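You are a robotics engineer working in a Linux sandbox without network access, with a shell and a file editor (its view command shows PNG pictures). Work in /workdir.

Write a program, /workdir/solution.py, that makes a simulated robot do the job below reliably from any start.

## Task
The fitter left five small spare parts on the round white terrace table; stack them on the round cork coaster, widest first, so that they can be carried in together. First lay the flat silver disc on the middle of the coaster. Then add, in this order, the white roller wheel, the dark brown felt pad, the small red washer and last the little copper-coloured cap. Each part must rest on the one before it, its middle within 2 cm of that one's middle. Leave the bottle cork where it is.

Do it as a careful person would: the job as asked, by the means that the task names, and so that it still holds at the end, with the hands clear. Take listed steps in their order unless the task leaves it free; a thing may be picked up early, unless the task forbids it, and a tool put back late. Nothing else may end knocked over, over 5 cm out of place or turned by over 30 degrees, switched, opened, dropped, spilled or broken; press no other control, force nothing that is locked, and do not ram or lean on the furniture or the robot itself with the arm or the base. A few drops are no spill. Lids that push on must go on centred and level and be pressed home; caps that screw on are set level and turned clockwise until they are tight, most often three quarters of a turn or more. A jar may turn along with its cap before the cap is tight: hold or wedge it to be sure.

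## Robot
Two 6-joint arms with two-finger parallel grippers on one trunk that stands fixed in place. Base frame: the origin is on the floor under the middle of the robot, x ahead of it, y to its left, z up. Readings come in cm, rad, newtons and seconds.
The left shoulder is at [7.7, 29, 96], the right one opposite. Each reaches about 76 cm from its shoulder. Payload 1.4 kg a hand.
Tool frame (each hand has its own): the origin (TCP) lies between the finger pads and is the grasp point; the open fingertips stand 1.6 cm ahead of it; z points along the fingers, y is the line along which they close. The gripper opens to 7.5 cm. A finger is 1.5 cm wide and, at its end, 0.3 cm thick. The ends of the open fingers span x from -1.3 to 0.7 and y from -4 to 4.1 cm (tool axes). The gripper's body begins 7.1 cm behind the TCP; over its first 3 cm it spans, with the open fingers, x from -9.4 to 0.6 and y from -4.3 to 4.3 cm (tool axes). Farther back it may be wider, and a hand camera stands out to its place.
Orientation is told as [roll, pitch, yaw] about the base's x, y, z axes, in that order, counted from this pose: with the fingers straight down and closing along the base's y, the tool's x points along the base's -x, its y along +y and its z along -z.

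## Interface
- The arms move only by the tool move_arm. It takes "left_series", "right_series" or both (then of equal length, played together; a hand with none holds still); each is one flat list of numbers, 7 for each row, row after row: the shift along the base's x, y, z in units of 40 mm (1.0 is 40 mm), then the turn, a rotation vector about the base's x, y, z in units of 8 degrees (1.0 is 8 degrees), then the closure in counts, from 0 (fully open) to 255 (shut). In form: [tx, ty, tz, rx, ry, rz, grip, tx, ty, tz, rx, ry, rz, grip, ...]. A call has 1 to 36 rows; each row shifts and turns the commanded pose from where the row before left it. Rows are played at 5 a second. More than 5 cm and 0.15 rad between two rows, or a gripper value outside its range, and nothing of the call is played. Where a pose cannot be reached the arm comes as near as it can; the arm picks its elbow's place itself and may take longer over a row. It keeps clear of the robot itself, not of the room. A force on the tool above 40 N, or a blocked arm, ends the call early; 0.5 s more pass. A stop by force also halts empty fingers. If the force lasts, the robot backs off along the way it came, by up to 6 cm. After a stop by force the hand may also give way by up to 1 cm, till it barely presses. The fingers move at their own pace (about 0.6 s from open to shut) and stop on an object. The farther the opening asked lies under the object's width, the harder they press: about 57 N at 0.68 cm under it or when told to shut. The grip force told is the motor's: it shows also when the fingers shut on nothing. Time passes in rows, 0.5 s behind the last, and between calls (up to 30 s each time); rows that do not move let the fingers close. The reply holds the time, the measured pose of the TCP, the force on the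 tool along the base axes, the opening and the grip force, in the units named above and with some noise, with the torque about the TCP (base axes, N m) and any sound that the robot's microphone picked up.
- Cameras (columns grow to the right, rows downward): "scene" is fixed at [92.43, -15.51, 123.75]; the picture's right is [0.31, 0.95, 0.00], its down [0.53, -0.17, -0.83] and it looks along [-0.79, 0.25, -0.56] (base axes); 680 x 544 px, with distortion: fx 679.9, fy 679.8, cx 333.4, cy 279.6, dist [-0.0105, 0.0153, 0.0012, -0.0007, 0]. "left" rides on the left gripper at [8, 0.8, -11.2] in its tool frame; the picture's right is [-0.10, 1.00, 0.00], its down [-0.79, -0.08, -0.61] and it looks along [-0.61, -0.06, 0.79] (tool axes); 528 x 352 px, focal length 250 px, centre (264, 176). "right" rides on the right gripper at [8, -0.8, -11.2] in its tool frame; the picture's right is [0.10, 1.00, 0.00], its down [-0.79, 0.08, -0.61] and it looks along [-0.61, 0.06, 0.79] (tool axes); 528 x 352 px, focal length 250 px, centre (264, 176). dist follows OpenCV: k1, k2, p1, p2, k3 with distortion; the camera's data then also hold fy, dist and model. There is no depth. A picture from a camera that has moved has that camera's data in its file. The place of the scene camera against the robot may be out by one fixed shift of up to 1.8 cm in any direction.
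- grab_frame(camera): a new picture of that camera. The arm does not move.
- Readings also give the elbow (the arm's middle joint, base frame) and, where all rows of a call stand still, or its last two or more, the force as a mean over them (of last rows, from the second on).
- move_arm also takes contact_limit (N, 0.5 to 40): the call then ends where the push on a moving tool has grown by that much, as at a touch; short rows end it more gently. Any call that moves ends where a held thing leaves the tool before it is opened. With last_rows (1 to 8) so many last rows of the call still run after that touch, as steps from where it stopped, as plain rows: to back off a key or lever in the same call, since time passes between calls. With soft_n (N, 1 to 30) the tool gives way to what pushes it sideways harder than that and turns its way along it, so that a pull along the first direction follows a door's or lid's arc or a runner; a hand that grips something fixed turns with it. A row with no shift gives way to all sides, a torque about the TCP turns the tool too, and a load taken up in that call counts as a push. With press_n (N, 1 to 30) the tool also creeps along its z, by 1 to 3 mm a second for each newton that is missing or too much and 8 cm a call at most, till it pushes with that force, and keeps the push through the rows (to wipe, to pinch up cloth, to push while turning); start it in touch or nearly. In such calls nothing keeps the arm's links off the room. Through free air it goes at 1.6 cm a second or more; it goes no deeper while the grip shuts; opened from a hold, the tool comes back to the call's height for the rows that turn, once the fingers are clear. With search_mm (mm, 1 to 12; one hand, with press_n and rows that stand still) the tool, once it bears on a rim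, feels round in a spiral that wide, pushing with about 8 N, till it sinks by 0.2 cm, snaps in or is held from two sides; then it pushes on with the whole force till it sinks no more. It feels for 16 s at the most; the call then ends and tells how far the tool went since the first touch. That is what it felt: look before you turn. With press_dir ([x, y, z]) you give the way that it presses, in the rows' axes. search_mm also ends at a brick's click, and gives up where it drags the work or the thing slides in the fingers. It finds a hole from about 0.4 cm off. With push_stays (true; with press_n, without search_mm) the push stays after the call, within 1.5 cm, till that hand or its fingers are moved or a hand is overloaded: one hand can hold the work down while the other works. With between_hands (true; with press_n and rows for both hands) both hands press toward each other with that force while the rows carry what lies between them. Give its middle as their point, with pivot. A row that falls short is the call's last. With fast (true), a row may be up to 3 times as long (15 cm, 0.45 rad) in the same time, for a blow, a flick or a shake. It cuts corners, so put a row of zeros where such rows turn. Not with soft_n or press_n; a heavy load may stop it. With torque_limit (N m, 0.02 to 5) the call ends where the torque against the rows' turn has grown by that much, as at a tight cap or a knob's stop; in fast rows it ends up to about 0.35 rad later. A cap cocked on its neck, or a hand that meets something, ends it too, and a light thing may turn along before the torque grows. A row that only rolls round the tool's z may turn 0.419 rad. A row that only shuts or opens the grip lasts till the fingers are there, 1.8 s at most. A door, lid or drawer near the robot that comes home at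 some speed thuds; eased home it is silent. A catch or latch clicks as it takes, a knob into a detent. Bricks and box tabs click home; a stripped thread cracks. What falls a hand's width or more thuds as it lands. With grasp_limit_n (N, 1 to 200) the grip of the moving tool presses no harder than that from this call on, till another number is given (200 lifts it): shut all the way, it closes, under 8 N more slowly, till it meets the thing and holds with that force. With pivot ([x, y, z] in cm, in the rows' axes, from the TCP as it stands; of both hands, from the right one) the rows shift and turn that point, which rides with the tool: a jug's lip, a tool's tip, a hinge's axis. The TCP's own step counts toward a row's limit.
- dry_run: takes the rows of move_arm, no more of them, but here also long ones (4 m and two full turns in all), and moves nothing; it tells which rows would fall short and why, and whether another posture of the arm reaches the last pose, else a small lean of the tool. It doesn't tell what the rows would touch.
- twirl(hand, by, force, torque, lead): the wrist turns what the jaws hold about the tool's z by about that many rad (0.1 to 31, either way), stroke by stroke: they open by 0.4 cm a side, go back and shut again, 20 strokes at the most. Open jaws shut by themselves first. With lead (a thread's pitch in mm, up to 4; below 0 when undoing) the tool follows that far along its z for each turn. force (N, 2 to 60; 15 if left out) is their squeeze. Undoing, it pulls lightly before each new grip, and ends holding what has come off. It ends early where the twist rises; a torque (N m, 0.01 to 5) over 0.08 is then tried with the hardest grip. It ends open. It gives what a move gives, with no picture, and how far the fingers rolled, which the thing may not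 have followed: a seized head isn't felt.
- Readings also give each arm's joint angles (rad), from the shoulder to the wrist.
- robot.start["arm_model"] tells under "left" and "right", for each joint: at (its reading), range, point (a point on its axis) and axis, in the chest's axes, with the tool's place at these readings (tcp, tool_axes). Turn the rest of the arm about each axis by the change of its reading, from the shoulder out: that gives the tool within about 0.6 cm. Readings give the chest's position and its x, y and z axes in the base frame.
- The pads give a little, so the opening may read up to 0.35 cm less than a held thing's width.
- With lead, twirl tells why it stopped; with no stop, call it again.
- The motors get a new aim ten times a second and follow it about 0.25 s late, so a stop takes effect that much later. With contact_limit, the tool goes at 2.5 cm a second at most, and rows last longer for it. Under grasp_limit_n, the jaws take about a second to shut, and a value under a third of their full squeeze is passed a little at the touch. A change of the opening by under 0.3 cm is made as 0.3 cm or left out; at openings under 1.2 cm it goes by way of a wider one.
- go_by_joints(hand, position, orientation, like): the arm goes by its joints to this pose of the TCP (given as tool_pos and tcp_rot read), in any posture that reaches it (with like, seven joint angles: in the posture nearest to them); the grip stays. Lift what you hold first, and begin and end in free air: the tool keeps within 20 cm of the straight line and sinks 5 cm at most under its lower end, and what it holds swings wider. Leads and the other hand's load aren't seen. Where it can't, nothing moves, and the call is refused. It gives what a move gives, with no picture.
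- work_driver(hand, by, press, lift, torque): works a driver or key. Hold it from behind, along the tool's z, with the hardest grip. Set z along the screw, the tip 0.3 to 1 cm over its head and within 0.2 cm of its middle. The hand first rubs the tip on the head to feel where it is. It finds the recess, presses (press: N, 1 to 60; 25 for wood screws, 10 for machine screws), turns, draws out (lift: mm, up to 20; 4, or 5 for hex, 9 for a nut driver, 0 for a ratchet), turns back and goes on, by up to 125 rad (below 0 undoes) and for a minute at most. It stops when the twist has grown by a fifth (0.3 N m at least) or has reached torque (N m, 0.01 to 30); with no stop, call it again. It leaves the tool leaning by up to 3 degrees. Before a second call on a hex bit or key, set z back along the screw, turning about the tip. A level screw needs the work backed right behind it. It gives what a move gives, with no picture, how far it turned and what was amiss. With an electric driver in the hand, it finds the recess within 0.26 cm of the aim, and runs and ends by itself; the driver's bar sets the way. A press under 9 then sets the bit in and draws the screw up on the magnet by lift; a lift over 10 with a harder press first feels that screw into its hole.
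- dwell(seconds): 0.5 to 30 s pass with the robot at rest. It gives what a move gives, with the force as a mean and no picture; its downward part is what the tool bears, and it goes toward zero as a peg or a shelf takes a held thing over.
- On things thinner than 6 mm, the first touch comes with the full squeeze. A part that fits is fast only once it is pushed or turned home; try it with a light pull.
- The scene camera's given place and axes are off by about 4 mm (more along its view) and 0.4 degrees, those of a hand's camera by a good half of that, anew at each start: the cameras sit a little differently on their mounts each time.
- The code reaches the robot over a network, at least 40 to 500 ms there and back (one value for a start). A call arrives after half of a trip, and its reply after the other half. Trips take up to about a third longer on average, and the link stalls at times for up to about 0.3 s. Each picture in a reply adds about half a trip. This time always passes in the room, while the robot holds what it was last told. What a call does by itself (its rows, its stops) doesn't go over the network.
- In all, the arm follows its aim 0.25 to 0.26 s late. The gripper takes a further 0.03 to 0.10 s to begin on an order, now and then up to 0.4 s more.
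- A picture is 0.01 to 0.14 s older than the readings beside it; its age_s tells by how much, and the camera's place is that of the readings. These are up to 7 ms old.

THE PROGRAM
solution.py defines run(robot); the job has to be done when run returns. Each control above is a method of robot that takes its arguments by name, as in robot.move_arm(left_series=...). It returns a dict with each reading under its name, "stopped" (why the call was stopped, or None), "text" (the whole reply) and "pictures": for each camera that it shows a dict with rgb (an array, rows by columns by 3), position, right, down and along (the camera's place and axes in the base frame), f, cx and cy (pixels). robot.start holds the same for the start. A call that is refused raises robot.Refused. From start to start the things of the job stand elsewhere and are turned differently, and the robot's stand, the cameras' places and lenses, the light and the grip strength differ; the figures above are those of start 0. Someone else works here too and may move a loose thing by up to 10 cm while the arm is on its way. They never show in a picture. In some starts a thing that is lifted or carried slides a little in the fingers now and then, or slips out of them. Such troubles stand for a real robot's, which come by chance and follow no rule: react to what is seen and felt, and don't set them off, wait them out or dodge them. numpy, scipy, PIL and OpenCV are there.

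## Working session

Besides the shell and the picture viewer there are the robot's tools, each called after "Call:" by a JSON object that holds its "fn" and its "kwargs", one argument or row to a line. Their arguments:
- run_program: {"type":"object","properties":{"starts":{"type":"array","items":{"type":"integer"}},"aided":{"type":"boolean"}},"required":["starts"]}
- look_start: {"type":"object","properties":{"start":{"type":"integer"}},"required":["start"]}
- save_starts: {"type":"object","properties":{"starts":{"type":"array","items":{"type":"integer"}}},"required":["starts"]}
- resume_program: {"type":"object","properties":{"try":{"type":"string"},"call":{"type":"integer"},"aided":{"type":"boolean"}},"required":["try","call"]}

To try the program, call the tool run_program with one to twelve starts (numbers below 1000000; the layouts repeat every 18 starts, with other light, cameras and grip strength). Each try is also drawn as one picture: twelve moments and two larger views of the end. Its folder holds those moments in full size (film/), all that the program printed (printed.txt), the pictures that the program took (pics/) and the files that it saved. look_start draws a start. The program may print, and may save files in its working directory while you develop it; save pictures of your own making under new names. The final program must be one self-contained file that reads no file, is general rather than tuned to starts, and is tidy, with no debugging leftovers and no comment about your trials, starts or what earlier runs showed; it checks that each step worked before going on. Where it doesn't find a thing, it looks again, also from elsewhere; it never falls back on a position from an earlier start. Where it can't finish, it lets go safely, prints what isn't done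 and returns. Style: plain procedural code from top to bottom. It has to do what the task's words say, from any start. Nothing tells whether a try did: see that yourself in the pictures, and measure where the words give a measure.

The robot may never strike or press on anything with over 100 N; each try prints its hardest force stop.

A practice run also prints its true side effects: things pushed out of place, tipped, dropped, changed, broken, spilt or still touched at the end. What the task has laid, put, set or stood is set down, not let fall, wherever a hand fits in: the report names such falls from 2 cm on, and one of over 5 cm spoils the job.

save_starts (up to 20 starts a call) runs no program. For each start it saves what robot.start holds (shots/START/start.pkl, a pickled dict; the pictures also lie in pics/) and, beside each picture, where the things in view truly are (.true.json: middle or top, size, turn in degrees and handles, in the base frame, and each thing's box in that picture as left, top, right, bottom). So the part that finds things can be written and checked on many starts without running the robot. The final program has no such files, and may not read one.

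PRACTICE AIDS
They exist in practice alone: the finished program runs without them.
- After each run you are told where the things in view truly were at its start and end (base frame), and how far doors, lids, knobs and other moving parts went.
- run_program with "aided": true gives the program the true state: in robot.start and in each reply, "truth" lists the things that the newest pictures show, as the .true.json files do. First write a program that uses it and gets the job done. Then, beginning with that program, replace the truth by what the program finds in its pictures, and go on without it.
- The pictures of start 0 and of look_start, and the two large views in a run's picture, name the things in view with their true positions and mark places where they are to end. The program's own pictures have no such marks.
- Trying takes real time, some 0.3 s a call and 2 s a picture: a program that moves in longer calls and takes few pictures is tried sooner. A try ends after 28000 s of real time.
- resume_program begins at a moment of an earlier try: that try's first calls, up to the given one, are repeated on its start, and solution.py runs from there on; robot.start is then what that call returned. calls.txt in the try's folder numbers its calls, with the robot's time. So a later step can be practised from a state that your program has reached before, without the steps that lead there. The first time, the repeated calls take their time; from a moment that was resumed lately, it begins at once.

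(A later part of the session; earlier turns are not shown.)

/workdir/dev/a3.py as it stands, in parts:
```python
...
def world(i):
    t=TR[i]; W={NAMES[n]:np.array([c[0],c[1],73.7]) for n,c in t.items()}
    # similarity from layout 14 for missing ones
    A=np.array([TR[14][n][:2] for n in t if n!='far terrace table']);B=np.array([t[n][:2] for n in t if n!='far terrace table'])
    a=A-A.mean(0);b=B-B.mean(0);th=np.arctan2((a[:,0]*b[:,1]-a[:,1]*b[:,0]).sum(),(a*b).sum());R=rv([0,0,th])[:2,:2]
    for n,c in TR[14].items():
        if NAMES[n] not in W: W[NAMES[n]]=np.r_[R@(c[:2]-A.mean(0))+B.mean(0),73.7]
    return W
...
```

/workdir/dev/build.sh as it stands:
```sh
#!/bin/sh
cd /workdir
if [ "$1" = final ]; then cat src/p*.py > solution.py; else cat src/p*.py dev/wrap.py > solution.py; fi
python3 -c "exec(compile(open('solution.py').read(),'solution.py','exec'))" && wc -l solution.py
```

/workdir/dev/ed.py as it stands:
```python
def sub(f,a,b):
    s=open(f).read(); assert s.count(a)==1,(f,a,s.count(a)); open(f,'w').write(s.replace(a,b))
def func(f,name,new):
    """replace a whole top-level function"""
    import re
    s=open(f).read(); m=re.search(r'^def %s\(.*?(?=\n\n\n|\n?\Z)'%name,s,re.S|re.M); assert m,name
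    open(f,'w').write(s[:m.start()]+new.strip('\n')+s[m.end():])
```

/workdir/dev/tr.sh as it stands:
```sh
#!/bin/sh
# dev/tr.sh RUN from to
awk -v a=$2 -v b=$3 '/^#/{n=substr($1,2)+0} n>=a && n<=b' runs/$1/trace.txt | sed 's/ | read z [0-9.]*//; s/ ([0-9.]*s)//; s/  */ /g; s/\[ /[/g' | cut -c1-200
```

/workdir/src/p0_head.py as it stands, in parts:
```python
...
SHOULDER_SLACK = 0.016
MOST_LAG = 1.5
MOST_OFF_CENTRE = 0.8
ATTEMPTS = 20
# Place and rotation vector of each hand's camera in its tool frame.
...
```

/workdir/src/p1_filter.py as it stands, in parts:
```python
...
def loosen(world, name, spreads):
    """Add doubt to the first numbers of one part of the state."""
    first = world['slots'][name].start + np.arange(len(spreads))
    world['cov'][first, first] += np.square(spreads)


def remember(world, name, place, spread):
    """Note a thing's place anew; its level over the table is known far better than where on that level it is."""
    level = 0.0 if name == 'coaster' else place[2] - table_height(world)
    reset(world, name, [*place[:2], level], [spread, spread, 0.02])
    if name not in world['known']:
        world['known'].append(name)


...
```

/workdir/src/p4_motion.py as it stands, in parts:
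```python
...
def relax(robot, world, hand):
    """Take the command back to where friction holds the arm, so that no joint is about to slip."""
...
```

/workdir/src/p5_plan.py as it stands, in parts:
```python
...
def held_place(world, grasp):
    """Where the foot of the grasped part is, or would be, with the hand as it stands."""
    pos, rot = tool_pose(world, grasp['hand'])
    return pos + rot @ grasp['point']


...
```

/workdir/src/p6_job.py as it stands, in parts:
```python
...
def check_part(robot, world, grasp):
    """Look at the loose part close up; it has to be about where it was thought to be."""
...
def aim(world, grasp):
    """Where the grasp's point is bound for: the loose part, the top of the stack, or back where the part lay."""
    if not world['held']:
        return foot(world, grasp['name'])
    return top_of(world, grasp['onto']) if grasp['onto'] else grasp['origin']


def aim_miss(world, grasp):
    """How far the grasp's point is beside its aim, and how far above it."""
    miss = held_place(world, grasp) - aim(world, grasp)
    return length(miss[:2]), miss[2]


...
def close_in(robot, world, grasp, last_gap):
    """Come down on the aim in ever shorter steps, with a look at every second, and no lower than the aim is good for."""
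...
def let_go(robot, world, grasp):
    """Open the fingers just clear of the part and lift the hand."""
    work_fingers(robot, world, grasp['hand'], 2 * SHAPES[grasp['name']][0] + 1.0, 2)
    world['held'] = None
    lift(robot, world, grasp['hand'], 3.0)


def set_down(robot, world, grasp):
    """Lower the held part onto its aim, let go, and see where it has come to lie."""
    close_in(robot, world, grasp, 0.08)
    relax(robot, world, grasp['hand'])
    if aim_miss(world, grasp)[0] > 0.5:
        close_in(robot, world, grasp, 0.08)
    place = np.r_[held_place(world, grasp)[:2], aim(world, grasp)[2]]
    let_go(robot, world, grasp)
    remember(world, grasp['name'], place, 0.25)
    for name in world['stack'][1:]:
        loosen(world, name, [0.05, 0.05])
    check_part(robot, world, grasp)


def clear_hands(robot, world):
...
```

View /workdir/pics/m.png

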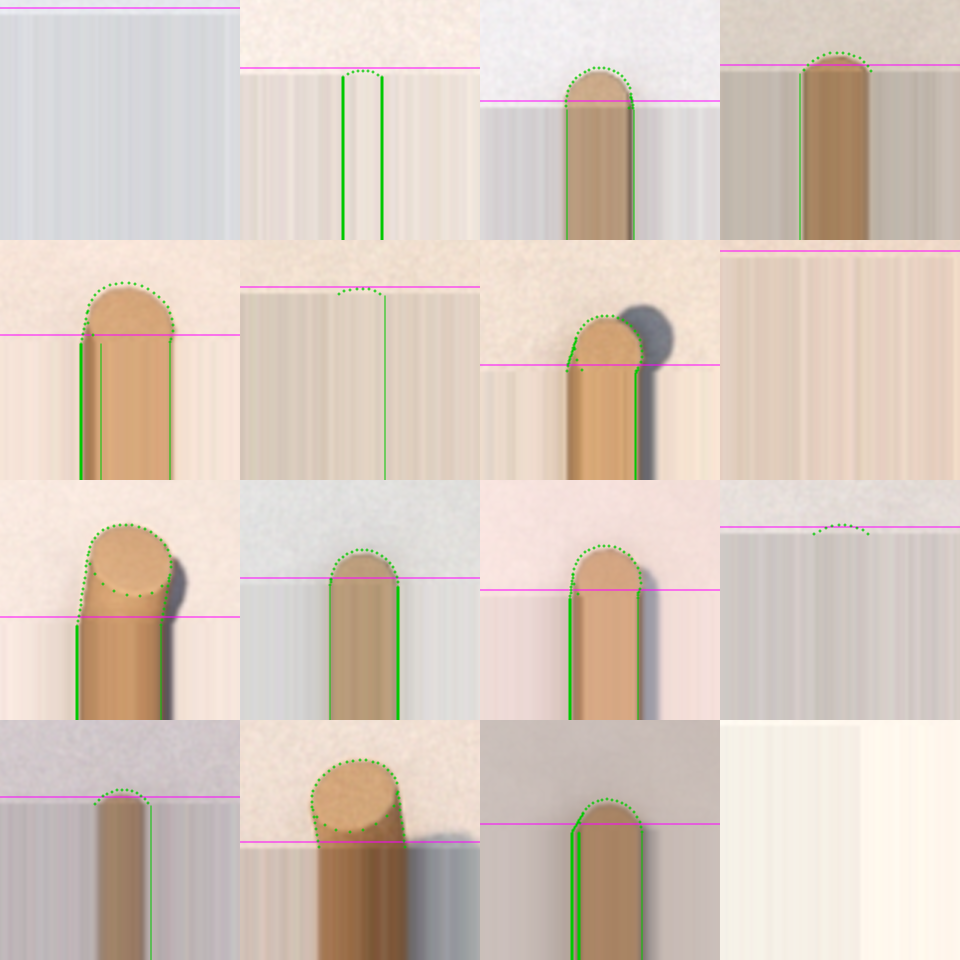

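```bash
cd /workdir && python3 - <<'E'
import sys; sys.path.insert(0,'dev')
from ed import *
f='src/p6_job.py'
func(f,'set_down','''
def set_down(robot, world, grasp):
    """Lower the held part onto its aim, let go, and see where it has come to lie."""
    close_in(robot, world, grasp, RELEASE_GAP)
    relax(robot, world, grasp['hand'])
    if aim_miss(world, grasp)[0] > 0.5:
        close_in(robot, world, grasp, RELEASE_GAP)
    place = np.r_[held_place(world, grasp)[:2], aim(world, grasp)[2]]
    let_go(robot, world, grasp)
    remember(world, grasp['name'], place, 0.25)
    for name in world['stack'][1:]:
        loosen(world, name, [0.12, 0.12])
    check_part(robot, world, grasp)
''')
sub('src/p0_head.py','MOST_LAG = 1.5\n','MOST_LAG = 1.5\nRELEASE_GAP = 0.15\n')
E
dev/build.sh; cp -r src dev/src_v3
```

```text
1156 solution.py
```

Call:
{"fn": "run_program", "kwargs": {
  "starts": [118,119,120,121,122,123,124,125,126,127,129,130]
}}

```text
start 118: the program ran to its end; ended at 204 s after 147 calls; force stops 0; side effects: none; picture: runs/011_start118/film.png
truly, at the start (base frame, cm): shower screen middle [48.6, 16.5, 73.9], turned 175.0 degrees; cork coaster middle [47.4, 1.6, 73.9], turned 175.0 degrees; door roller middle [44.1, -13.2, 74.3], turned 175.0 degrees; felt pad middle [38.4, 14.4, 73.9], turned 175.0 degrees; tap washer middle [35.7, -5.5, 73.9], turned 175.0 degrees; pipe cap middle [58.1, -2.3, 74.4], turned 175.0 degrees
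truly, at the end (base frame, cm): shower screen middle [47.3, 1.4, 74.3], turned 158.0 degrees; cork coaster middle [47.3, 1.5, 73.9], turned 175.0 degrees; door roller middle [47.3, 1.5, 75.1], turned -165.0 degrees; felt pad middle [47.2, 1.6, 75.9], turned 166.0 degrees; tap washer middle [47.3, 1.7, 76.2], turned -169.0 degrees; pipe cap middle [47.3, 1.6, 77.1], turned -176.0 degrees
All five parts are stacked on the coaster.
['** stacked disc [ 0.04 -0.05  0.11] roller [-0.04  0.11 -0.05] pad [-0.15  0.   -0.02] washer [0.11 0.07 0.04] cap [ 0.02 -0.11 -0.  ]']

start 119: the program ran to its end; ended at 229 s after 149 calls; force stops 0; side effects: none; picture: runs/011_start119/film.png
truly, at the start (base frame, cm): shower screen middle [50.6, 13.6, 73.9], turned 177.0 degrees; cork coaster middle [49.7, -1.4, 73.9], turned 177.0 degrees; door roller middle [46.9, -16.2, 74.3], turned 177.0 degrees; felt pad middle [40.4, 11.2, 73.9], turned 177.0 degrees; tap washer middle [38.3, -8.7, 73.9], turned 177.0 degrees; pipe cap middle [60.5, -5.0, 74.4], turned 177.0 degrees; far terrace table middle [62.7, -2.1, 36.6], turned 177.0 degrees; cork middle [65.4, 9.7, 75.7], turned 177.0 degrees
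truly, at the end (base frame, cm): shower screen middle [49.9, -1.6, 74.3], turned 160.0 degrees; cork coaster middle [49.7, -1.4, 73.9], turned 177.0 degrees; door roller middle [50.0, -1.4, 75.1], turned -169.0 degrees; felt pad middle [50.3, -0.6, 75.9], turned 170.0 degrees; tap washer middle [50.3, -0.6, 76.2], turned -169.0 degrees; pipe cap middle [50.4, -0.5, 77.1], turned -175.0 degrees
#142 SLID? cap 0.83 [ 0.08 -0.3   0.  ] near 0.81
All five parts are stacked on the coaster.
['** stacked disc [ 0.26 -0.16  0.05] roller [-0.02  0.17 -0.04] pad [ 0.29  0.64 -0.01] washer [-0.13 -0.47  0.04] cap [0.15 0.65 0.  ]']

start 120: the program ran to its end; ended at 211 s after 149 calls; force stops 0; side effects: none; picture: runs/011_start120/film.png
truly, at the start (base frame, cm): shower screen middle [46.0, 15.6, 73.9], turned -176.0 degrees; cork coaster middle [47.1, 0.7, 73.9], turned -176.0 degrees; door roller middle [46.3, -14.4, 74.3], turned -176.0 degrees; felt pad middle [36.2, 11.9, 73.9], turned -176.0 degrees; tap washer middle [36.8, -8.1, 73.9], turned -176.0 degrees; pipe cap middle [58.3, -1.5, 74.4], turned -176.0 degrees
truly, at the end (base frame, cm): shower screen middle [47.2, 0.5, 74.3], turned 169.0 degrees; cork coaster middle [47.1, 0.7, 73.9], turned -176.0 degrees; door roller middle [47.2, 0.6, 75.1], turned -166.0 degrees; felt pad middle [47.3, 0.6, 75.9], turned -180.0 degrees; tap washer middle [47.3, 0.8, 76.2], turned -158.0 degrees; pipe cap middle [47.5, 0.8, 77.1], turned -167.0 degrees
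#88 SLID? pad 0.92 [-0.27  0.22  0.  ] near 0.92
All five parts are stacked on the coaster.
['** stacked disc [ 0.19 -0.06  0.05] roller [-0.11  0.04 -0.03] pad [ 0.13 -0.03 -0.03] washer [-0.19  0.21  0.04] cap [ 0.4  -0.02  0.  ]']

start 121: the program ran to its end; ended at 193 s after 146 calls; force stops 0; side effects: none; picture: runs/011_start121/film.png
truly, at the start (base frame, cm): shower screen middle [38.8, 25.0, 73.9], turned -179.0 degrees; cork coaster middle [39.1, 10.0, 73.9], turned -179.0 degrees; door roller middle [37.4, -5.1, 74.3], turned -179.0 degrees; felt pad middle [28.8, 21.7, 73.9], turned -179.0 degrees; tap washer middle [28.3, 1.7, 73.9], turned -179.0 degrees; pipe cap middle [50.2, 7.2, 74.4], turned -179.0 degrees; cork middle [53.8, 22.3, 75.7], turned -179.0 degrees; far terrace table middle [52.1, 10.2, 36.6], turned -179.0 degrees
truly, at the end (base frame, cm): shower screen middle [39.0, 10.0, 74.3], turned 158.0 degrees; cork coaster middle [39.1, 10.0, 73.9], turned -179.0 degrees; door roller middle [39.3, 10.1, 75.1], turned -161.0 degrees; felt pad middle [39.2, 10.2, 75.9], turned 170.0 degrees; tap washer middle [39.0, 10.2, 76.2], turned -157.0 degrees; pipe cap middle [39.0, 10.2, 77.1], turned 177.0 degrees; cork middle [53.8, 22.3, 75.7], turned -179.0 degrees
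#113 SLID? washer 0.56 [0.08 0.   0.  ] near 0.56
All five parts are stacked on the coaster.
['** stacked disc [0.04 0.01 0.01] roller [0.14 0.14 0.02] pad [-0.07  0.07 -0.02] washer [-0.12  0.01  0.01] cap [-0.05  0.04  0.  ]']

start 122: the program ran to its end; ended at 221 s after 152 calls; force stops 0; side effects: none; picture: runs/011_start122/film.png
truly, at the start (base frame, cm): shower screen middle [43.3, 14.8, 73.9], turned 179.0 degrees; cork coaster middle [43.2, -0.2, 73.9], turned 179.0 degrees; door roller middle [41.0, -15.2, 74.3], turned 179.0 degrees; felt pad middle [33.3, 11.9, 73.9], turned 179.0 degrees; tap washer middle [32.1, -8.1, 73.9], turned 179.0 degrees; pipe cap middle [54.1, -3.3, 74.4], turned 179.0 degrees; cork middle [58.3, 11.6, 75.7], turned 179.0 degrees; far terrace table middle [56.2, -0.3, 36.6], turned 179.0 degrees
truly, at the end (base frame, cm): shower screen middle [43.0, -0.1, 74.3], turned 162.0 degrees; cork coaster middle [43.2, -0.2, 73.9], turned 179.0 degrees; door roller middle [43.0, 0.0, 75.1], turned -163.0 degrees; felt pad middle [43.0, 0.0, 75.9], turned 174.0 degrees; tap washer middle [43.0, 0.1, 76.2], turned -164.0 degrees; pipe cap middle [42.8, 0.1, 77.1], turned -170.0 degrees
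All five parts are stacked on the coaster.
['** stacked disc [-0.11  0.14  0.04] roller [-0.03  0.1  -0.04] pad [-0.02 -0.09 -0.01] washer [-0.03  0.08  0.04] cap [-0.19  0.05 -0.  ]']

start 123: the program ran to its end; ended at 185 s after 151 calls; force stops 0; side effects: none; picture: runs/011_start123/film.png
truly, at the start (base frame, cm): shower screen middle [49.9, 8.7, 73.9], turned -177.0 degrees; cork coaster middle [50.6, -6.3, 73.9], turned -177.0 degrees; door roller middle [49.3, -21.4, 74.3], turned -177.0 degrees; felt pad middle [40.1, 5.2, 73.9], turned -177.0 degrees; tap washer middle [40.0, -14.8, 73.9], turned -177.0 degrees; pipe cap middle [61.7, -8.8, 74.4], turned -177.0 degrees
truly, at the end (base frame, cm): shower screen middle [50.5, -6.4, 74.3], turned 169.0 degrees; cork coaster middle [50.6, -6.3, 73.9], turned -177.0 degrees; door roller middle [50.7, -6.2, 75.1], turned -160.0 degrees; felt pad middle [50.2, -6.8, 75.9], turned 165.0 degrees; tap washer middle [50.0, -6.8, 76.2], turned -173.0 degrees; pipe cap middle [49.9, -6.8, 77.1], turned -169.0 degrees
All five parts are stacked on the coaster.
['** stacked disc [ 0.   -0.04  0.08] roller [ 0.02  0.06 -0.  ] pad [-0.47 -0.51 -0.01] washer [0.1  0.35 0.03] cap [-0.38 -0.39 -0.  ]']

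start 124: the program ran to its end; ended at 179 s after 147 calls; force stops 0; side effects: none; picture: runs/011_start124/film.png
truly, at the start (base frame, cm): shower screen middle [36.6, 29.0, 73.9], turned -174.0 degrees; cork coaster middle [38.2, 14.1, 73.9], turned -174.0 degrees; door roller middle [37.9, -1.0, 74.3], turned -174.0 degrees; felt pad middle [27.0, 24.9, 73.9], turned -174.0 degrees; tap washer middle [28.2, 4.9, 73.9], turned -174.0 degrees; pipe cap middle [49.5, 12.4, 74.4], turned -174.0 degrees; cork middle [51.8, 27.7, 75.7], turned -174.0 degrees; far terrace table middle [51.2, 15.6, 36.6], turned -174.0 degrees
truly, at the end (base frame, cm): shower screen middle [38.2, 14.1, 74.3], turned 161.0 degrees; cork coaster middle [38.2, 14.1, 73.9], turned -174.0 degrees; door roller middle [38.6, 14.0, 75.1], turned -155.0 degrees; felt pad middle [38.5, 14.1, 75.9], turned 174.0 degrees; tap washer middle [38.5, 14.1, 76.2], turned -151.0 degrees; pipe cap middle [38.6, 14.1, 77.1], turned -178.0 degrees; cork middle [51.8, 27.7, 75.7], turned -174.0 degrees
All five parts are stacked on the coaster.
['** stacked disc [-0.02 -0.02  0.05] roller [ 0.29 -0.1  -0.02] pad [ 0.01  0.06 -0.02] washer [0.02 0.02 0.  ] cap [0.05 0.04 0.  ]']

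start 125: the program ran to its end; ended at 202 s after 156 calls; force stops 0; side effects: none; picture: runs/011_start125/film.png
truly, at the start (base frame, cm): shower screen middle [44.4, 13.4, 73.9], turned -175.0 degrees; cork coaster middle [45.7, -1.5, 73.9], turned -175.0 degrees; door roller middle [45.0, -16.7, 74.3], turned -175.0 degrees; felt pad middle [34.7, 9.5, 73.9], turned -175.0 degrees; tap washer middle [35.5, -10.5, 73.9], turned -175.0 degrees; pipe cap middle [56.9, -3.6, 74.4], turned -175.0 degrees; cork middle [59.6, 11.7, 75.7], turned -175.0 degrees; far terrace table middle [58.7, -0.4, 36.6], turned -175.0 degrees
truly, at the end (base frame, cm): shower screen middle [45.7, -1.8, 74.3], turned 174.0 degrees; cork coaster middle [45.7, -1.5, 73.9], turned -175.0 degrees; door roller middle [45.5, -1.6, 75.1], turned -160.0 degrees; felt pad middle [45.6, -1.7, 75.9], turned 167.0 degrees; tap washer middle [45.4, -1.6, 76.2], turned -173.0 degrees; pipe cap middle [45.5, -1.5, 77.1], turned -167.0 degrees
Setback: the disc has moved
All five parts are stacked on the coaster.
['** stacked disc [ 0.08 -0.14  0.07] roller [-0.31  0.05  0.  ] pad [ 0.03 -0.07 -0.02] washer [-0.2   0.01  0.02] cap [ 0.13  0.12 -0.  ]']

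start 126: the program ran to its end; ended at 875 s after 442 calls; force stops 0; side effects: none; picture: runs/011_start126/film.png
truly, at the start (base frame, cm): shower screen middle [46.2, 16.9, 73.9], turned 175.0 degrees; cork coaster middle [45.0, 1.9, 73.9], turned 175.0 degrees; door roller middle [41.9, -12.9, 74.3], turned 175.0 degrees; felt pad middle [36.0, 14.7, 73.9], turned 175.0 degrees; tap washer middle [33.4, -5.2, 73.9], turned 175.0 degrees; pipe cap middle [55.8, -1.9, 74.4], turned 175.0 degrees; cork middle [61.0, 12.7, 75.7], turned 175.0 degrees; far terrace table middle [58.0, 0.9, 36.6], turned 175.0 degrees
truly, at the end (base frame, cm): shower screen middle [45.1, 2.0, 74.3], turned 157.0 degrees; cork coaster middle [45.1, 2.0, 73.9], turned 176.0 degrees; door roller middle [45.2, 2.1, 75.1], turned -169.0 degrees; felt pad middle [45.4, 2.7, 75.9], turned 172.0 degrees; tap washer middle [45.5, 2.9, 76.2], turned -162.0 degrees; pipe cap middle [45.8, 3.5, 77.1], turned -168.0 degrees
#141 SLID? cap 0.90 [0.14 0.27 0.  ] near 0.90
Setback: the cap does not lie on the middle of the washer
Setback: the washer is not where it was
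Setback: the washer is not to be seen
Setback: the washer is not to be seen
Setback: the washer is not to be seen
Setback: the washer is not to be seen
Setback: the washer is not to be seen
Setback: the washer is not to be seen
Setback: the washer is not to be seen
Setback: the washer is not to be seen
Setback: the washer is not to be seen
Setback: the washer is not to be seen
Setback: the washer is not to be seen
Setback: the washer is not to be seen
Setback: the washer is not to be seen
All five parts are stacked on the coaster.
['** stacked disc [ 0.09 -0.06  0.18] roller [-0.41  0.9  -0.1 ] pad [ 0.69 -0.12 -0.06] washer [ 0.11  0.22 -0.  ] cap [0.23 0.52 0.03]']

start 127: the program ran to its end; ended at 216 s after 141 calls; force stops 0; side effects: none; picture: runs/011_start127/film.png
truly, at the start (base frame, cm): shower screen middle [37.3, 0.0, 73.9], turned 179.0 degrees; cork coaster middle [37.0, -15.0, 73.9], turned 179.0 degrees; door roller middle [34.7, -30.0, 74.3], turned 179.0 degrees; felt pad middle [27.3, -2.8, 73.9], turned 179.0 degrees; tap washer middle [25.9, -22.8, 73.9], turned 179.0 degrees; pipe cap middle [48.0, -18.2, 74.4], turned 179.0 degrees; cork middle [52.3, -3.3, 75.7], turned 179.0 degrees; far terrace table middle [50.0, -15.3, 36.6], turned 179.0 degrees
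truly, at the end (base frame, cm): shower screen middle [37.0, -15.1, 74.3], turned 161.0 degrees; cork coaster middle [37.0, -15.0, 73.9], turned 179.0 degrees; door roller middle [37.2, -15.0, 75.1], turned -155.0 degrees; felt pad middle [36.7, -15.0, 75.9], turned 152.0 degrees; tap washer middle [36.7, -15.0, 76.2], turned -176.0 degrees; pipe cap middle [36.6, -15.0, 77.1], turned -171.0 degrees
All five parts are stacked on the coaster.
['** stacked disc [ 0.07 -0.08  0.04] roller [0.12 0.04 0.04] pad [-0.56  0.08 -0.  ] washer [ 0.54 -0.02  0.  ] cap [-0.62  0.   -0.  ]']

start 129: the program ran to its end; ended at 239 s after 142 calls; force stops 0; side effects: none; picture: runs/011_start129/film.png
truly, at the start (base frame, cm): shower screen middle [42.9, 19.1, 73.9], turned -178.0 degrees; cork coaster middle [43.6, 4.1, 73.9], turned -178.0 degrees; door roller middle [42.2, -10.9, 74.3], turned -178.0 degrees; felt pad middle [33.1, 15.7, 73.9], turned -178.0 degrees; tap washer middle [32.9, -4.3, 73.9], turned -178.0 degrees; pipe cap middle [54.7, 1.6, 74.4], turned -178.0 degrees; cork middle [58.0, 16.8, 75.7], turned -178.0 degrees; far terrace table middle [56.5, 4.7, 36.6], turned -178.0 degrees
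truly, at the end (base frame, cm): shower screen middle [43.5, 4.1, 74.3], turned 164.0 degrees; cork coaster middle [43.6, 4.1, 73.9], turned -178.0 degrees; door roller middle [43.6, 4.2, 75.1], turned -162.0 degrees; felt pad middle [43.4, 4.2, 75.9], turned 176.0 degrees; tap washer middle [43.4, 4.3, 76.2], turned -160.0 degrees; pipe cap middle [43.4, 4.1, 77.1], turned 175.0 degrees
All five parts are stacked on the coaster.
['** stacked disc [-0.06 -0.09  0.08] roller [ 0.07  0.24 -0.04] pad [-0.21 -0.1  -0.  ] washer [-0.    0.16 -0.01] cap [ 0.09 -0.19  0.  ]']

start 130: the program ran to its end; ended at 241 s after 150 calls; force stops 0; side effects: none; picture: runs/011_start130/film.png
truly, at the start (base frame, cm): shower screen middle [40.1, 15.9, 73.9], turned -177.0 degrees; cork coaster middle [40.8, 1.0, 73.9], turned -177.0 degrees; door roller middle [39.5, -14.1, 74.3], turned -177.0 degrees; felt pad middle [30.2, 12.5, 73.9], turned -177.0 degrees; tap washer middle [30.2, -7.5, 73.9], turned -177.0 degrees; pipe cap middle [51.9, -1.5, 74.4], turned -177.0 degrees; cork middle [55.2, 13.6, 75.7], turned -177.0 degrees; far terrace table middle [53.8, 1.6, 36.6], turned -177.0 degrees
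truly, at the end (base frame, cm): shower screen middle [40.7, 0.8, 74.3], turned 165.0 degrees; cork coaster middle [40.7, 0.9, 73.9], turned -177.0 degrees; door roller middle [40.7, 0.9, 75.1], turned -162.0 degrees; felt pad middle [40.8, 0.7, 75.9], turned 178.0 degrees; tap washer middle [40.7, 0.9, 76.2], turned -160.0 degrees; pipe cap middle [40.7, 0.8, 77.1], turned -168.0 degrees
All five parts are stacked on the coaster.
['** stacked disc [ 0.07 -0.12  0.09] roller [-0.19  0.06 -0.03] pad [ 0.21 -0.19 -0.03] washer [-0.05  0.17  0.04] cap [-0.1  -0.11  0.  ]']
```

```bash
cd /workdir && grep -n "^==" runs/011_start119/trace.txt | cut -c1-100; dev/tr.sh 011_start119 76 100; echo; dev/tr.sh 011_start123 88 101
```

```text
4:== disc: left tilt 24 swing 0 at [51.28 13.44 72.98] level 0.00 tip_shift None (0.3s)
9:== disc: left tilt 21 swing 0 at [50.26 13.47 72.87] level 0.00 tip_shift [-0.27  0.06  0.13] (0.2
38:== roller: right tilt 15 swing 0 at [ 45.82 -16.61  73.31] level 0.01 tip_shift None (0.1s)
44:== roller: right tilt 18 swing 0 at [ 45.98 -16.58  73.38] level 0.01 tip_shift [-0.07  0.08  0. 
72:== pad: left tilt 21 swing 0 at [39.53 10.9  73.54] level -0.01 tip_shift [-0.28  0.06  0.14] (0.
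101:== washer: left tilt 21 swing 0 at [37.38 -9.09 73.62] level 0.01 tip_shift [-0.27  0.06  0.12] 
131:== cap: right tilt 36 swing 0 at [59.62 -5.39 73.75] level -0.03 tip_shift [-0.08  0.08  0.  ] (
#76 look left z 73.54 coaster 0.72 pad 0.96 washer 0.89 | h 0.16 roll -0.0 miss [0.09 0.07 -0.16]
#77 124s l cmd [0.11 0.02 -0.26] got [0.21 -0.09 -0.04] tip [39.38 10.92] h 0.10 roll -0.0 tilt 20.9 w 4.45 F [-2. 1. 2.] g 0 miss [-0.15 0.05 -0.11]
#78 125s l cmd [-0.23 -0.05 0.35] got [-0.03 -0.03 0.03] tip [39.35 10.89] h 0.13 roll -0.0 tilt 20.9 w 4.45 F [1. -2. -1.] g 0 miss [-0.14 0.09 -0.14]
#79 look left z 73.55 coaster 0.72 pad 0.96 washer 0.88 | h 0.10 roll 0.0 miss [-0.11 0.06 -0.1 ]
#80 128s l cmd [0. 0. 0.] got [-0.05 0.04 -0.04] tip [39.28 10.97] h 0.07 roll 0.0 tilt 20.7 w 2.69 F [1. -1. -0.] g 15 miss [-0.04 0.05 -0.07]
#81 130s l cmd [0.27 -0.17 2.21] got [-0.03 0.04 1.48] tip [39.25 11. ] h 1.53 roll 0.0 tilt 20.5 w 2.69 F [-1. -1. -3.] g 14
#82 look left z 73.55 coaster 0.94 washer 0.90 | h 1.50 roll 0.1 miss [14.6 -6.21 0.51] held 0.96 [-0.13 0.05 0. ] near 0.96
#83 134s l cmd [9.48 -12.82 2.27] got [9.97 -12.94 3.47] tip [49.46 -1.78] h 4.52 roll -0.2 tilt 22.2 w 2.69 F [-6. 4. -0.] g 14 miss [-0.55 -0.17 -2.45]
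#84 look left z 73.62 coaster 0.91 washer 0.67 cork 0.93 disc 0.94 roller 0.91 | h 4.72 roll -0.0 miss [-0.61 -0.44 -2.64] held 0.97 [0.02 -0.08 0. ] near 0.97
#85 136s l cmd [-0.68 0.01 -1.44] got [-0.61 -0.04 -1.29] tip [49.02 -1.58] h 3.48 roll -0.0 tilt 20.7 w 2.69 F [-3. 3. 1.] g 15 miss [-0.1 -0.01 -1.44]
#86 137s l cmd [-0.07 0.04 -0.78] got [-0.2 0.12 -0.99] tip [48.79 -1.43] h 2.52 roll 0.1 tilt 19.9 w 2.69 F [-5. 4. -1.] g 14 miss [0.18 0.01 -0.47]
#87 look left z 73.62 coaster 0.92 washer 0.88 cork 0.95 disc 0.92 roller 0.77 | h 2.50 roll -0.0 miss [0.19 -0.04 -0.46] held 0.87 [0.02 0.04 0. ] near 0.87
#88 139s l cmd [0.08 -0.18 -0.26] got [0.2 -0.17 -0.24] tip [49.03 -1.55] h 2.23 roll -0.0 tilt 20.5 w 2.69 F [2. -1. 1.] g 15 miss [-0.09 -0.08 -0.19]
#89 140s l cmd [0.17 0.2 0.41] got [0.03 0.07 0. ] tip [49.06 -1.49] h 2.23 roll -0.1 tilt 20.6 w 2.69 F [1. -0. -0.] g 15 miss [-0.08 -0.15 -0.19]
#90 141s l cmd [0. 0. 0.] got [-0.02 -0.02 -0.02] tip [49.04 -1.51] h 2.21 roll -0.1 tilt 20.6 w 3.67 F [0. 0. -1.] g 0 miss [-0.08 -0.12 -0.17]
#91 144s l cmd [0.22 -0.17 3.84] got [-0.1 0.14 2.63] tip [48.95 -1.39] h 4.84 roll -0.1 tilt 20.2 w 3.67 F [1. 0. -2.] g 0
#92 look left z 73.61 coaster 0.95 washer 0.86 cork 0.92 disc 0.94 roller 0.69 pad 0.97 | h 4.73 roll -0.0 miss [0.2 0.01 -2.69]
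** stacked disc [0.23 -0.29 0.04] roller [-0.02 0.33 -0.01] pad [0.14 0.03 -0. ]
== washer: left tilt 21 swing 0 at [37.38 -9.09 73.62] level 0.01 tip_shift [-0.27 0.06 0.12]
#93 147s l cmd [-12.03 -7.66 1.33] got [-11.96 -7.88 1.84] tip [37.28 -9.08] h 6.50 roll -0.1 tilt 20.6 w 7.48 F [4. -3. -1.] g 0 miss [-0.22 0.09 -6.5 ]
#94 look left z 73.69 coaster 0.98 cap 0.90 washer 0.87 disc 0.92 roller 0.89 pad 0.93 | h 6.24 roll 0.1 miss [-0.13 0.07 -6.23]
#95 149s l cmd [-0.02 0.08 -4.06] got [0.23 -0.19 -2.74] tip [37.49 -9.2 ] h 3.47 roll -0.0 tilt 22.0 w 4.48 F [-5. 4. 2.] g 0 miss [-0.44 -0.01 -3.47]
#96 look left z 73.70 coaster 0.98 cap 0.87 washer 0.96 disc 0.88 roller 0.86 pad 0.97 | h 3.53 roll 0.2 miss [-0.48 0.06 -3.52]
#97 151s l cmd [-0.2 0.36 -1.86] got [-0.25 0.33 -1.93] tip [37.17 -8.88] h 1.65 roll 0.2 tilt 20.7 w 3.58 F [-3. 3. 2.] g 0 miss [0.01 0.05 -1.64]
#98 153s l cmd [0.05 0.01 -0.88] got [0.07 0.02 -0.71] tip [37.23 -8.85] h 0.95 roll 0.2 tilt 20.5 w 3.58 F [-2. 1. 2.] g 0 miss [-0.01 -0.02 -0.94]
#99 look left z 73.71 coaster 0.98 cap 0.86 washer 0.96 disc 0.88 roller 0.86 pad 0.97 | h 0.97 roll 0.2 miss [-0.03 -0.09 -0.96]
#100 154s l cmd [-0.08 -0.04 -0.53] got [-0.1 -0.02 -0.65] tip [37.19 -8.83] h 0.33 roll -0.0 tilt 20.3 w 3.58 F [-2. 3. 1.] g 0 miss [0.03 0. -0.32]

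#88 113s r cmd [0.02 0.01 -0.23] got [-0.1 -0.01 -0.31] tip [49.67 -6.22] h 2.23 roll 0.1 tilt 14.6 w 2.68 F [-0. 0. 2.] g 12 miss [0.12 -0.05 -0.07]
#89 look right z 73.35 coaster 0.94 cap 0.87 disc 0.96 roller 0.76 | h 2.26 roll 0.1 miss [0.11 0.11 -0.09] held 0.80 [-0.08 0.06 0. ] near 0.80
#90 114s r cmd [0.24 0.05 0.67] got [-0.02 -0.03 0.01] tip [49.75 -6.37] h 2.26 roll 0.1 tilt 14.6 w 2.68 F [2. 1. -0.] g 12 miss [0.16 0.04 -0.08]
#91 116s r cmd [0. 0. 0.] got [0.01 -0.01 -0.01] tip [49.76 -6.38] h 2.25 roll 0.1 tilt 14.6 w 3.68 F [1. -0. -0.] g 0 miss [0.16 0.05 -0.07]
#92 118s r cmd [0.26 0.13 3.77] got [-0.18 -0.05 2.66] tip [49.58 -6.45] h 4.91 roll 0.1 tilt 14.4 w 3.68 F [1. -0. -2.] g 0
#93 look right z 73.35 coaster 0.94 cork 0.58 cap 0.87 disc 0.95 roller 0.72 pad 0.94 | h 4.83 roll -0.0 miss [0.08 -0.04 -2.65]
** stacked disc [-0.04 -0.06 0.08] roller [0.09 0.08 0.03] pad [-0.27 -0.22 -0. ]
== washer: right tilt 15 swing 0 at [39.31 -14.64 73.35] level 0.01 tip_shift [-0.31 -0.11 -0.19]
#94 120s r cmd [-10.56 -8.28 1.26] got [-10.21 -7.92 1.99] tip [39.37 -14.42] h 6.74 roll -0.1 tilt 15.0 w 7.48 F [4. 3. -1.] g 0 miss [-0.47 -0.17 -6.73]
#95 look right z 73.30 coaster 0.93 cork 0.58 cap 0.81 washer 0.90 disc 0.88 roller 0.77 pad 0.91 | h 6.91 roll -0.2 miss [-0.57 -0.2 -6.9 ]
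#96 123s r cmd [-0.4 -0.46 -4.71] got [-0.23 -0.56 -4.07] tip [39.23 -14.86] h 2.84 roll -0.0 tilt 16.0 w 3.88 F [1. 1. 1.] g 0 miss [-0.15 0.17 -2.84]
#97 look right z 73.32 coaster 0.86 cap 0.70 washer 0.96 disc 0.81 pad 0.91 | h 2.82 roll -0.1 miss [-0.2 0.22 -2.81]
#98 125s r cmd [-0.22 0.12 -1.45] got [-0.35 -0. -1.45] tip [38.89 -14.9 ] h 1.37 roll 0.1 tilt 14.6 w 3.60 F [-2. -1. 1.] g 0 miss [0.18 0.05 -1.36]
#99 126s r cmd [0.13 0.12 -0.73] got [0.01 0.08 -0.81] tip [38.89 -14.82] h 0.57 roll 0.1 tilt 14.4 w 3.60 F [-2. -1. 2.] g 0 miss [0.14 -0.02 -0.55]
#100 look right z 73.35 coaster 0.77 washer 0.95 disc 0.75 | h 0.63 roll -0.0 miss [0.06 0.23 -0.61]
#101 127s r cmd [-0.05 0.23 -0.36] got [0.39 0.29 -0.17] tip [39.48 -14.7 ] h 0.46 roll 0.1 tilt 15.6 w 3.60 F [1. 0. 1.] g 0 miss [-0.45 0.12 -0.45]
```

```bash
cd /workdir && dev/tr.sh 011_start119 112 121; echo ...; dev/tr.sh 011_start119 137 149; for s in 123 126 127; do grep "^\*\*" runs/011_start$s/trace.txt | head -6; done
```

```text
#112 look left z 73.76 coaster 0.95 cap 0.87 cork 0.95 disc 0.95 roller 0.73 pad 0.98 | h 5.31 roll -0.2 miss [-0.64 0.63 -3.03] held 0.77 [-0.14 0.1 0. ] near 0.77
#113 172s l cmd [-0.04 0.78 -1.59] got [-0.15 0.82 -1.5 ] tip [48.94 -1.55] h 3.88 roll -0.2 tilt 20.4 w 1.93 F [-5. 4. 1.] g 8 miss [0.11 0.05 -1.51]
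#114 174s l cmd [0.11 -0.05 -0.8 ] got [0.28 -0.2 -0.6 ] tip [49.23 -1.74] h 3.27 roll -0.2 tilt 20.7 w 1.93 F [-1. 1. 1.] g 8 miss [-0.24 0.03 -0.9 ]
#115 look left z 73.78 coaster 0.94 cork 0.95 disc 0.95 roller 0.68 pad 0.97 | h 3.29 roll -0.2 miss [-0.23 -0.02 -0.92] held 0.72 [0.1 -0.1 0. ] near 0.72
#116 176s l cmd [-0.23 0.13 -0.55] got [-0.32 0.2 -0.88] tip [48.92 -1.47] h 2.43 roll -0.2 tilt 20.4 w 1.93 F [2. -1. 1.] g 7 miss [0.12 0.01 -0.12]
#117 177s l cmd [-0.1 -0.16 0.33] got [-0.04 -0.05 0.02] tip [48.88 -1.52] h 2.44 roll -0.3 tilt 20.5 w 1.93 F [1. -1. 2.] g 7 miss [0.12 0.07 -0.14]
#118 178s l cmd [0. 0. 0.] got [-0.15 0.1 -0.24] tip [48.73 -1.42] h 2.21 roll -0.4 tilt 20.3 w 2.94 F [-1. 0. -1.] g 0 miss [0.31 0.08 0.09]
#119 181s l cmd [0.22 -0.17 3.84] got [0.09 -0.01 2.94] tip [48.81 -1.48] h 5.14 roll -0.4 tilt 20.2 w 2.94 F [0. -1. -2.] g 0
#120 look left z 73.77 coaster 0.96 cork 0.93 disc 0.94 roller 0.74 pad 0.97 washer 0.83 | h 5.02 roll -0.3 miss [0.26 0.1 -2.71]
** stacked disc [0.22 -0.28 0.03] roller [-0.02 0.31 -0.02] pad [0.21 0.11 0. ] washer [0. -0. 0.01]
== cap: right tilt 36 swing 0 at [59.62 -5.39 73.75] level -0.03 tip_shift [-0.08 0.08 0. ]
#121 187s l cmd [-22.7 44.55 18.9 ] got [-22.57 44.22 19.81] tip [25.8 40.51] h 25.43 roll 0.3 tilt 9.6 w 2.94 F [-2. -1. -2.] g 0
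...
#137 212s r cmd [-0.31 0.02 -0.98] got [-0.07 0.18 -0.2 ] tip [49.31 -1.63] h 4.46 roll 0.2 tilt 34.4 w 1.79 F [3. 1. 1.] g 15 miss [-0.32 -0.01 -1.66]
#138 213s r cmd [-0.24 -0.16 -0.88] got [-0.14 -0.06 -0.19] tip [49.17 -1.69] h 4.27 roll -0.1 tilt 34.3 w 1.79 F [-1. -1. 1.] g 15 miss [-0.16 -0.02 -1.47]
#139 look right z 73.80 coaster 0.96 cork 0.85 disc 0.94 pad 0.94 washer 0.85 | h 4.35 roll -0.0 miss [-0.21 -0.03 -1.55] held 0.74 [0.14 0.12 0. ] near 0.74
#140 215s r cmd [-0.15 -0.15 -0.86] got [-0.35 -0.19 -0.97] tip [48.84 -1.87] h 3.38 roll -0.2 tilt 33.6 w 1.79 F [-0. -0. 1.] g 14 miss [0.18 -0.07 -0.64]
#141 216s r cmd [0.19 0.04 -0.38] got [-0.12 -0.11 -0.58] tip [48.7 -1.98] h 2.80 roll -0.0 tilt 33.1 w 1.79 F [-2. -2. 2.] g 15 miss [0.36 -0.05 -0.06]
#142 SLID? cap 0.83 [0.08 -0.3 0. ] near 0.81
#142 look right z 73.79 coaster 0.95 cork 0.88 disc 0.93 pad 0.94 | h 2.82 roll -0.1 miss [0.38 -0.11 -0.08] held 0.83 [0.08 -0.3 0. ] near 0.81
#143 218s r cmd [0.26 0.25 0.31] got [0.38 0.28 0.13] tip [49.05 -1.65] h 2.95 roll -0.1 tilt 33.6 w 1.79 F [-3. -3. 2.] g 14 miss [-0.12 0.05 -0.21]
#144 219s r cmd [-0.08 -0.09 0.13] got [0. -0.01 0.01] tip [49.05 -1.66] h 2.96 roll -0.1 tilt 33.6 w 1.79 F [1. 0. 0.] g 15 miss [-0.11 0.06 -0.22]
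#145 221s r cmd [0. 0. 0.] got [0. 0. 0.] tip [49.05 -1.66] h 2.96 roll -0.1 tilt 33.6 w 2.80 F [2. 0. -0.] g 0 miss [-0.11 0.06 -0.22]
#146 223s r cmd [0.24 0.15 3.8 ] got [-0.07 -0.14 2.65] tip [48.97 -1.8 ] h 5.60 roll -0.2 tilt 33.4 w 2.80 F [0. 1. -3.] g 0
#147 look right z 73.79 coaster 0.94 cork 0.88 disc 0.94 pad 0.83 cap 0.83 | h 5.53 roll -0.1 miss [0.54 0.55 -2.79]
** stacked disc [0.26 -0.16 0.05] roller [-0.02 0.17 -0.04] pad [0.29 0.64 -0.01] washer [-0.13 -0.47 0.04] cap [0.15 0.65 0. ]
#148 229s r cmd [-22.7 -39.57 18.91] got [-22.48 -39.09 19.81] tip [25.9 -40.36] h 25.41 roll -0.1 tilt 10.0 w 2.80 F [-2. 2. -2.] g 0
#149 look scene z 73.75 coaster 0.98 cork 0.58 disc 0.86 pad 0.72 cap 0.68
All five parts are stacked on the coaster.
** stacked disc [-0.03 -0.22  0.  ]
** stacked disc [-0.06 -0.08  0.07] roller [0.08 0.1  0.01]
** stacked disc [-0.04 -0.06  0.08] roller [0.09 0.08 0.03] pad [-0.27 -0.22 -0.  ]
** stacked disc [-0.06 -0.07  0.08] roller [0.06 0.1  0.03] pad [-0.24 -0.24 -0.01] washer [-0.1   0.05  0.01]
** stacked disc [ 0.   -0.04  0.08] roller [ 0.02  0.06 -0.  ] pad [-0.47 -0.51 -0.01] washer [0.1  0.35 0.03] cap [-0.38 -0.39 -0.  ]
** stacked disc [ 0.1  -0.07  0.  ]
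** stacked disc [0.11 0.04 0.04] roller [-0.03  0.03  0.01]
** stacked disc [ 0.08 -0.09  0.05] roller [-0.22  0.72 -0.02] pad [ 0.13 -0.57  0.  ]
** stacked disc [ 0.12 -0.1   0.06] roller [-0.24  0.74 -0.02] pad [ 0.12 -0.6  -0.02] washer [0.17 0.1  0.  ]
** stacked disc [ 0.08 -0.06  0.18] roller [-0.41  0.9  -0.1 ] pad [ 0.69 -0.12 -0.06] washer [ 0.11  0.22 -0.  ]
** stacked disc [ 0.09 -0.06  0.18] roller [-0.41  0.9  -0.1 ] pad [ 0.69 -0.12 -0.06] washer [ 0.11  0.22 -0.  ] cap [0.23 0.52 0.03]
** stacked disc [ 0.06 -0.05  0.  ]
** stacked disc [ 0.06 -0.09  0.04] roller [0.06 0.14 0.01]
** stacked disc [ 0.06 -0.06  0.03] roller [0.08 0.12 0.04] pad [-0.06 -0.05 -0.  ]
** stacked disc [ 0.06 -0.08  0.04] roller [0.07 0.12 0.04] pad [-0.05 -0.06 -0.  ] washer [0.1  0.03 0.01]
** stacked disc [ 0.07 -0.08  0.04] roller [0.12 0.04 0.04] pad [-0.56  0.08 -0.  ] washer [ 0.54 -0.02  0.  ] cap [-0.62  0.   -0.  ]
```

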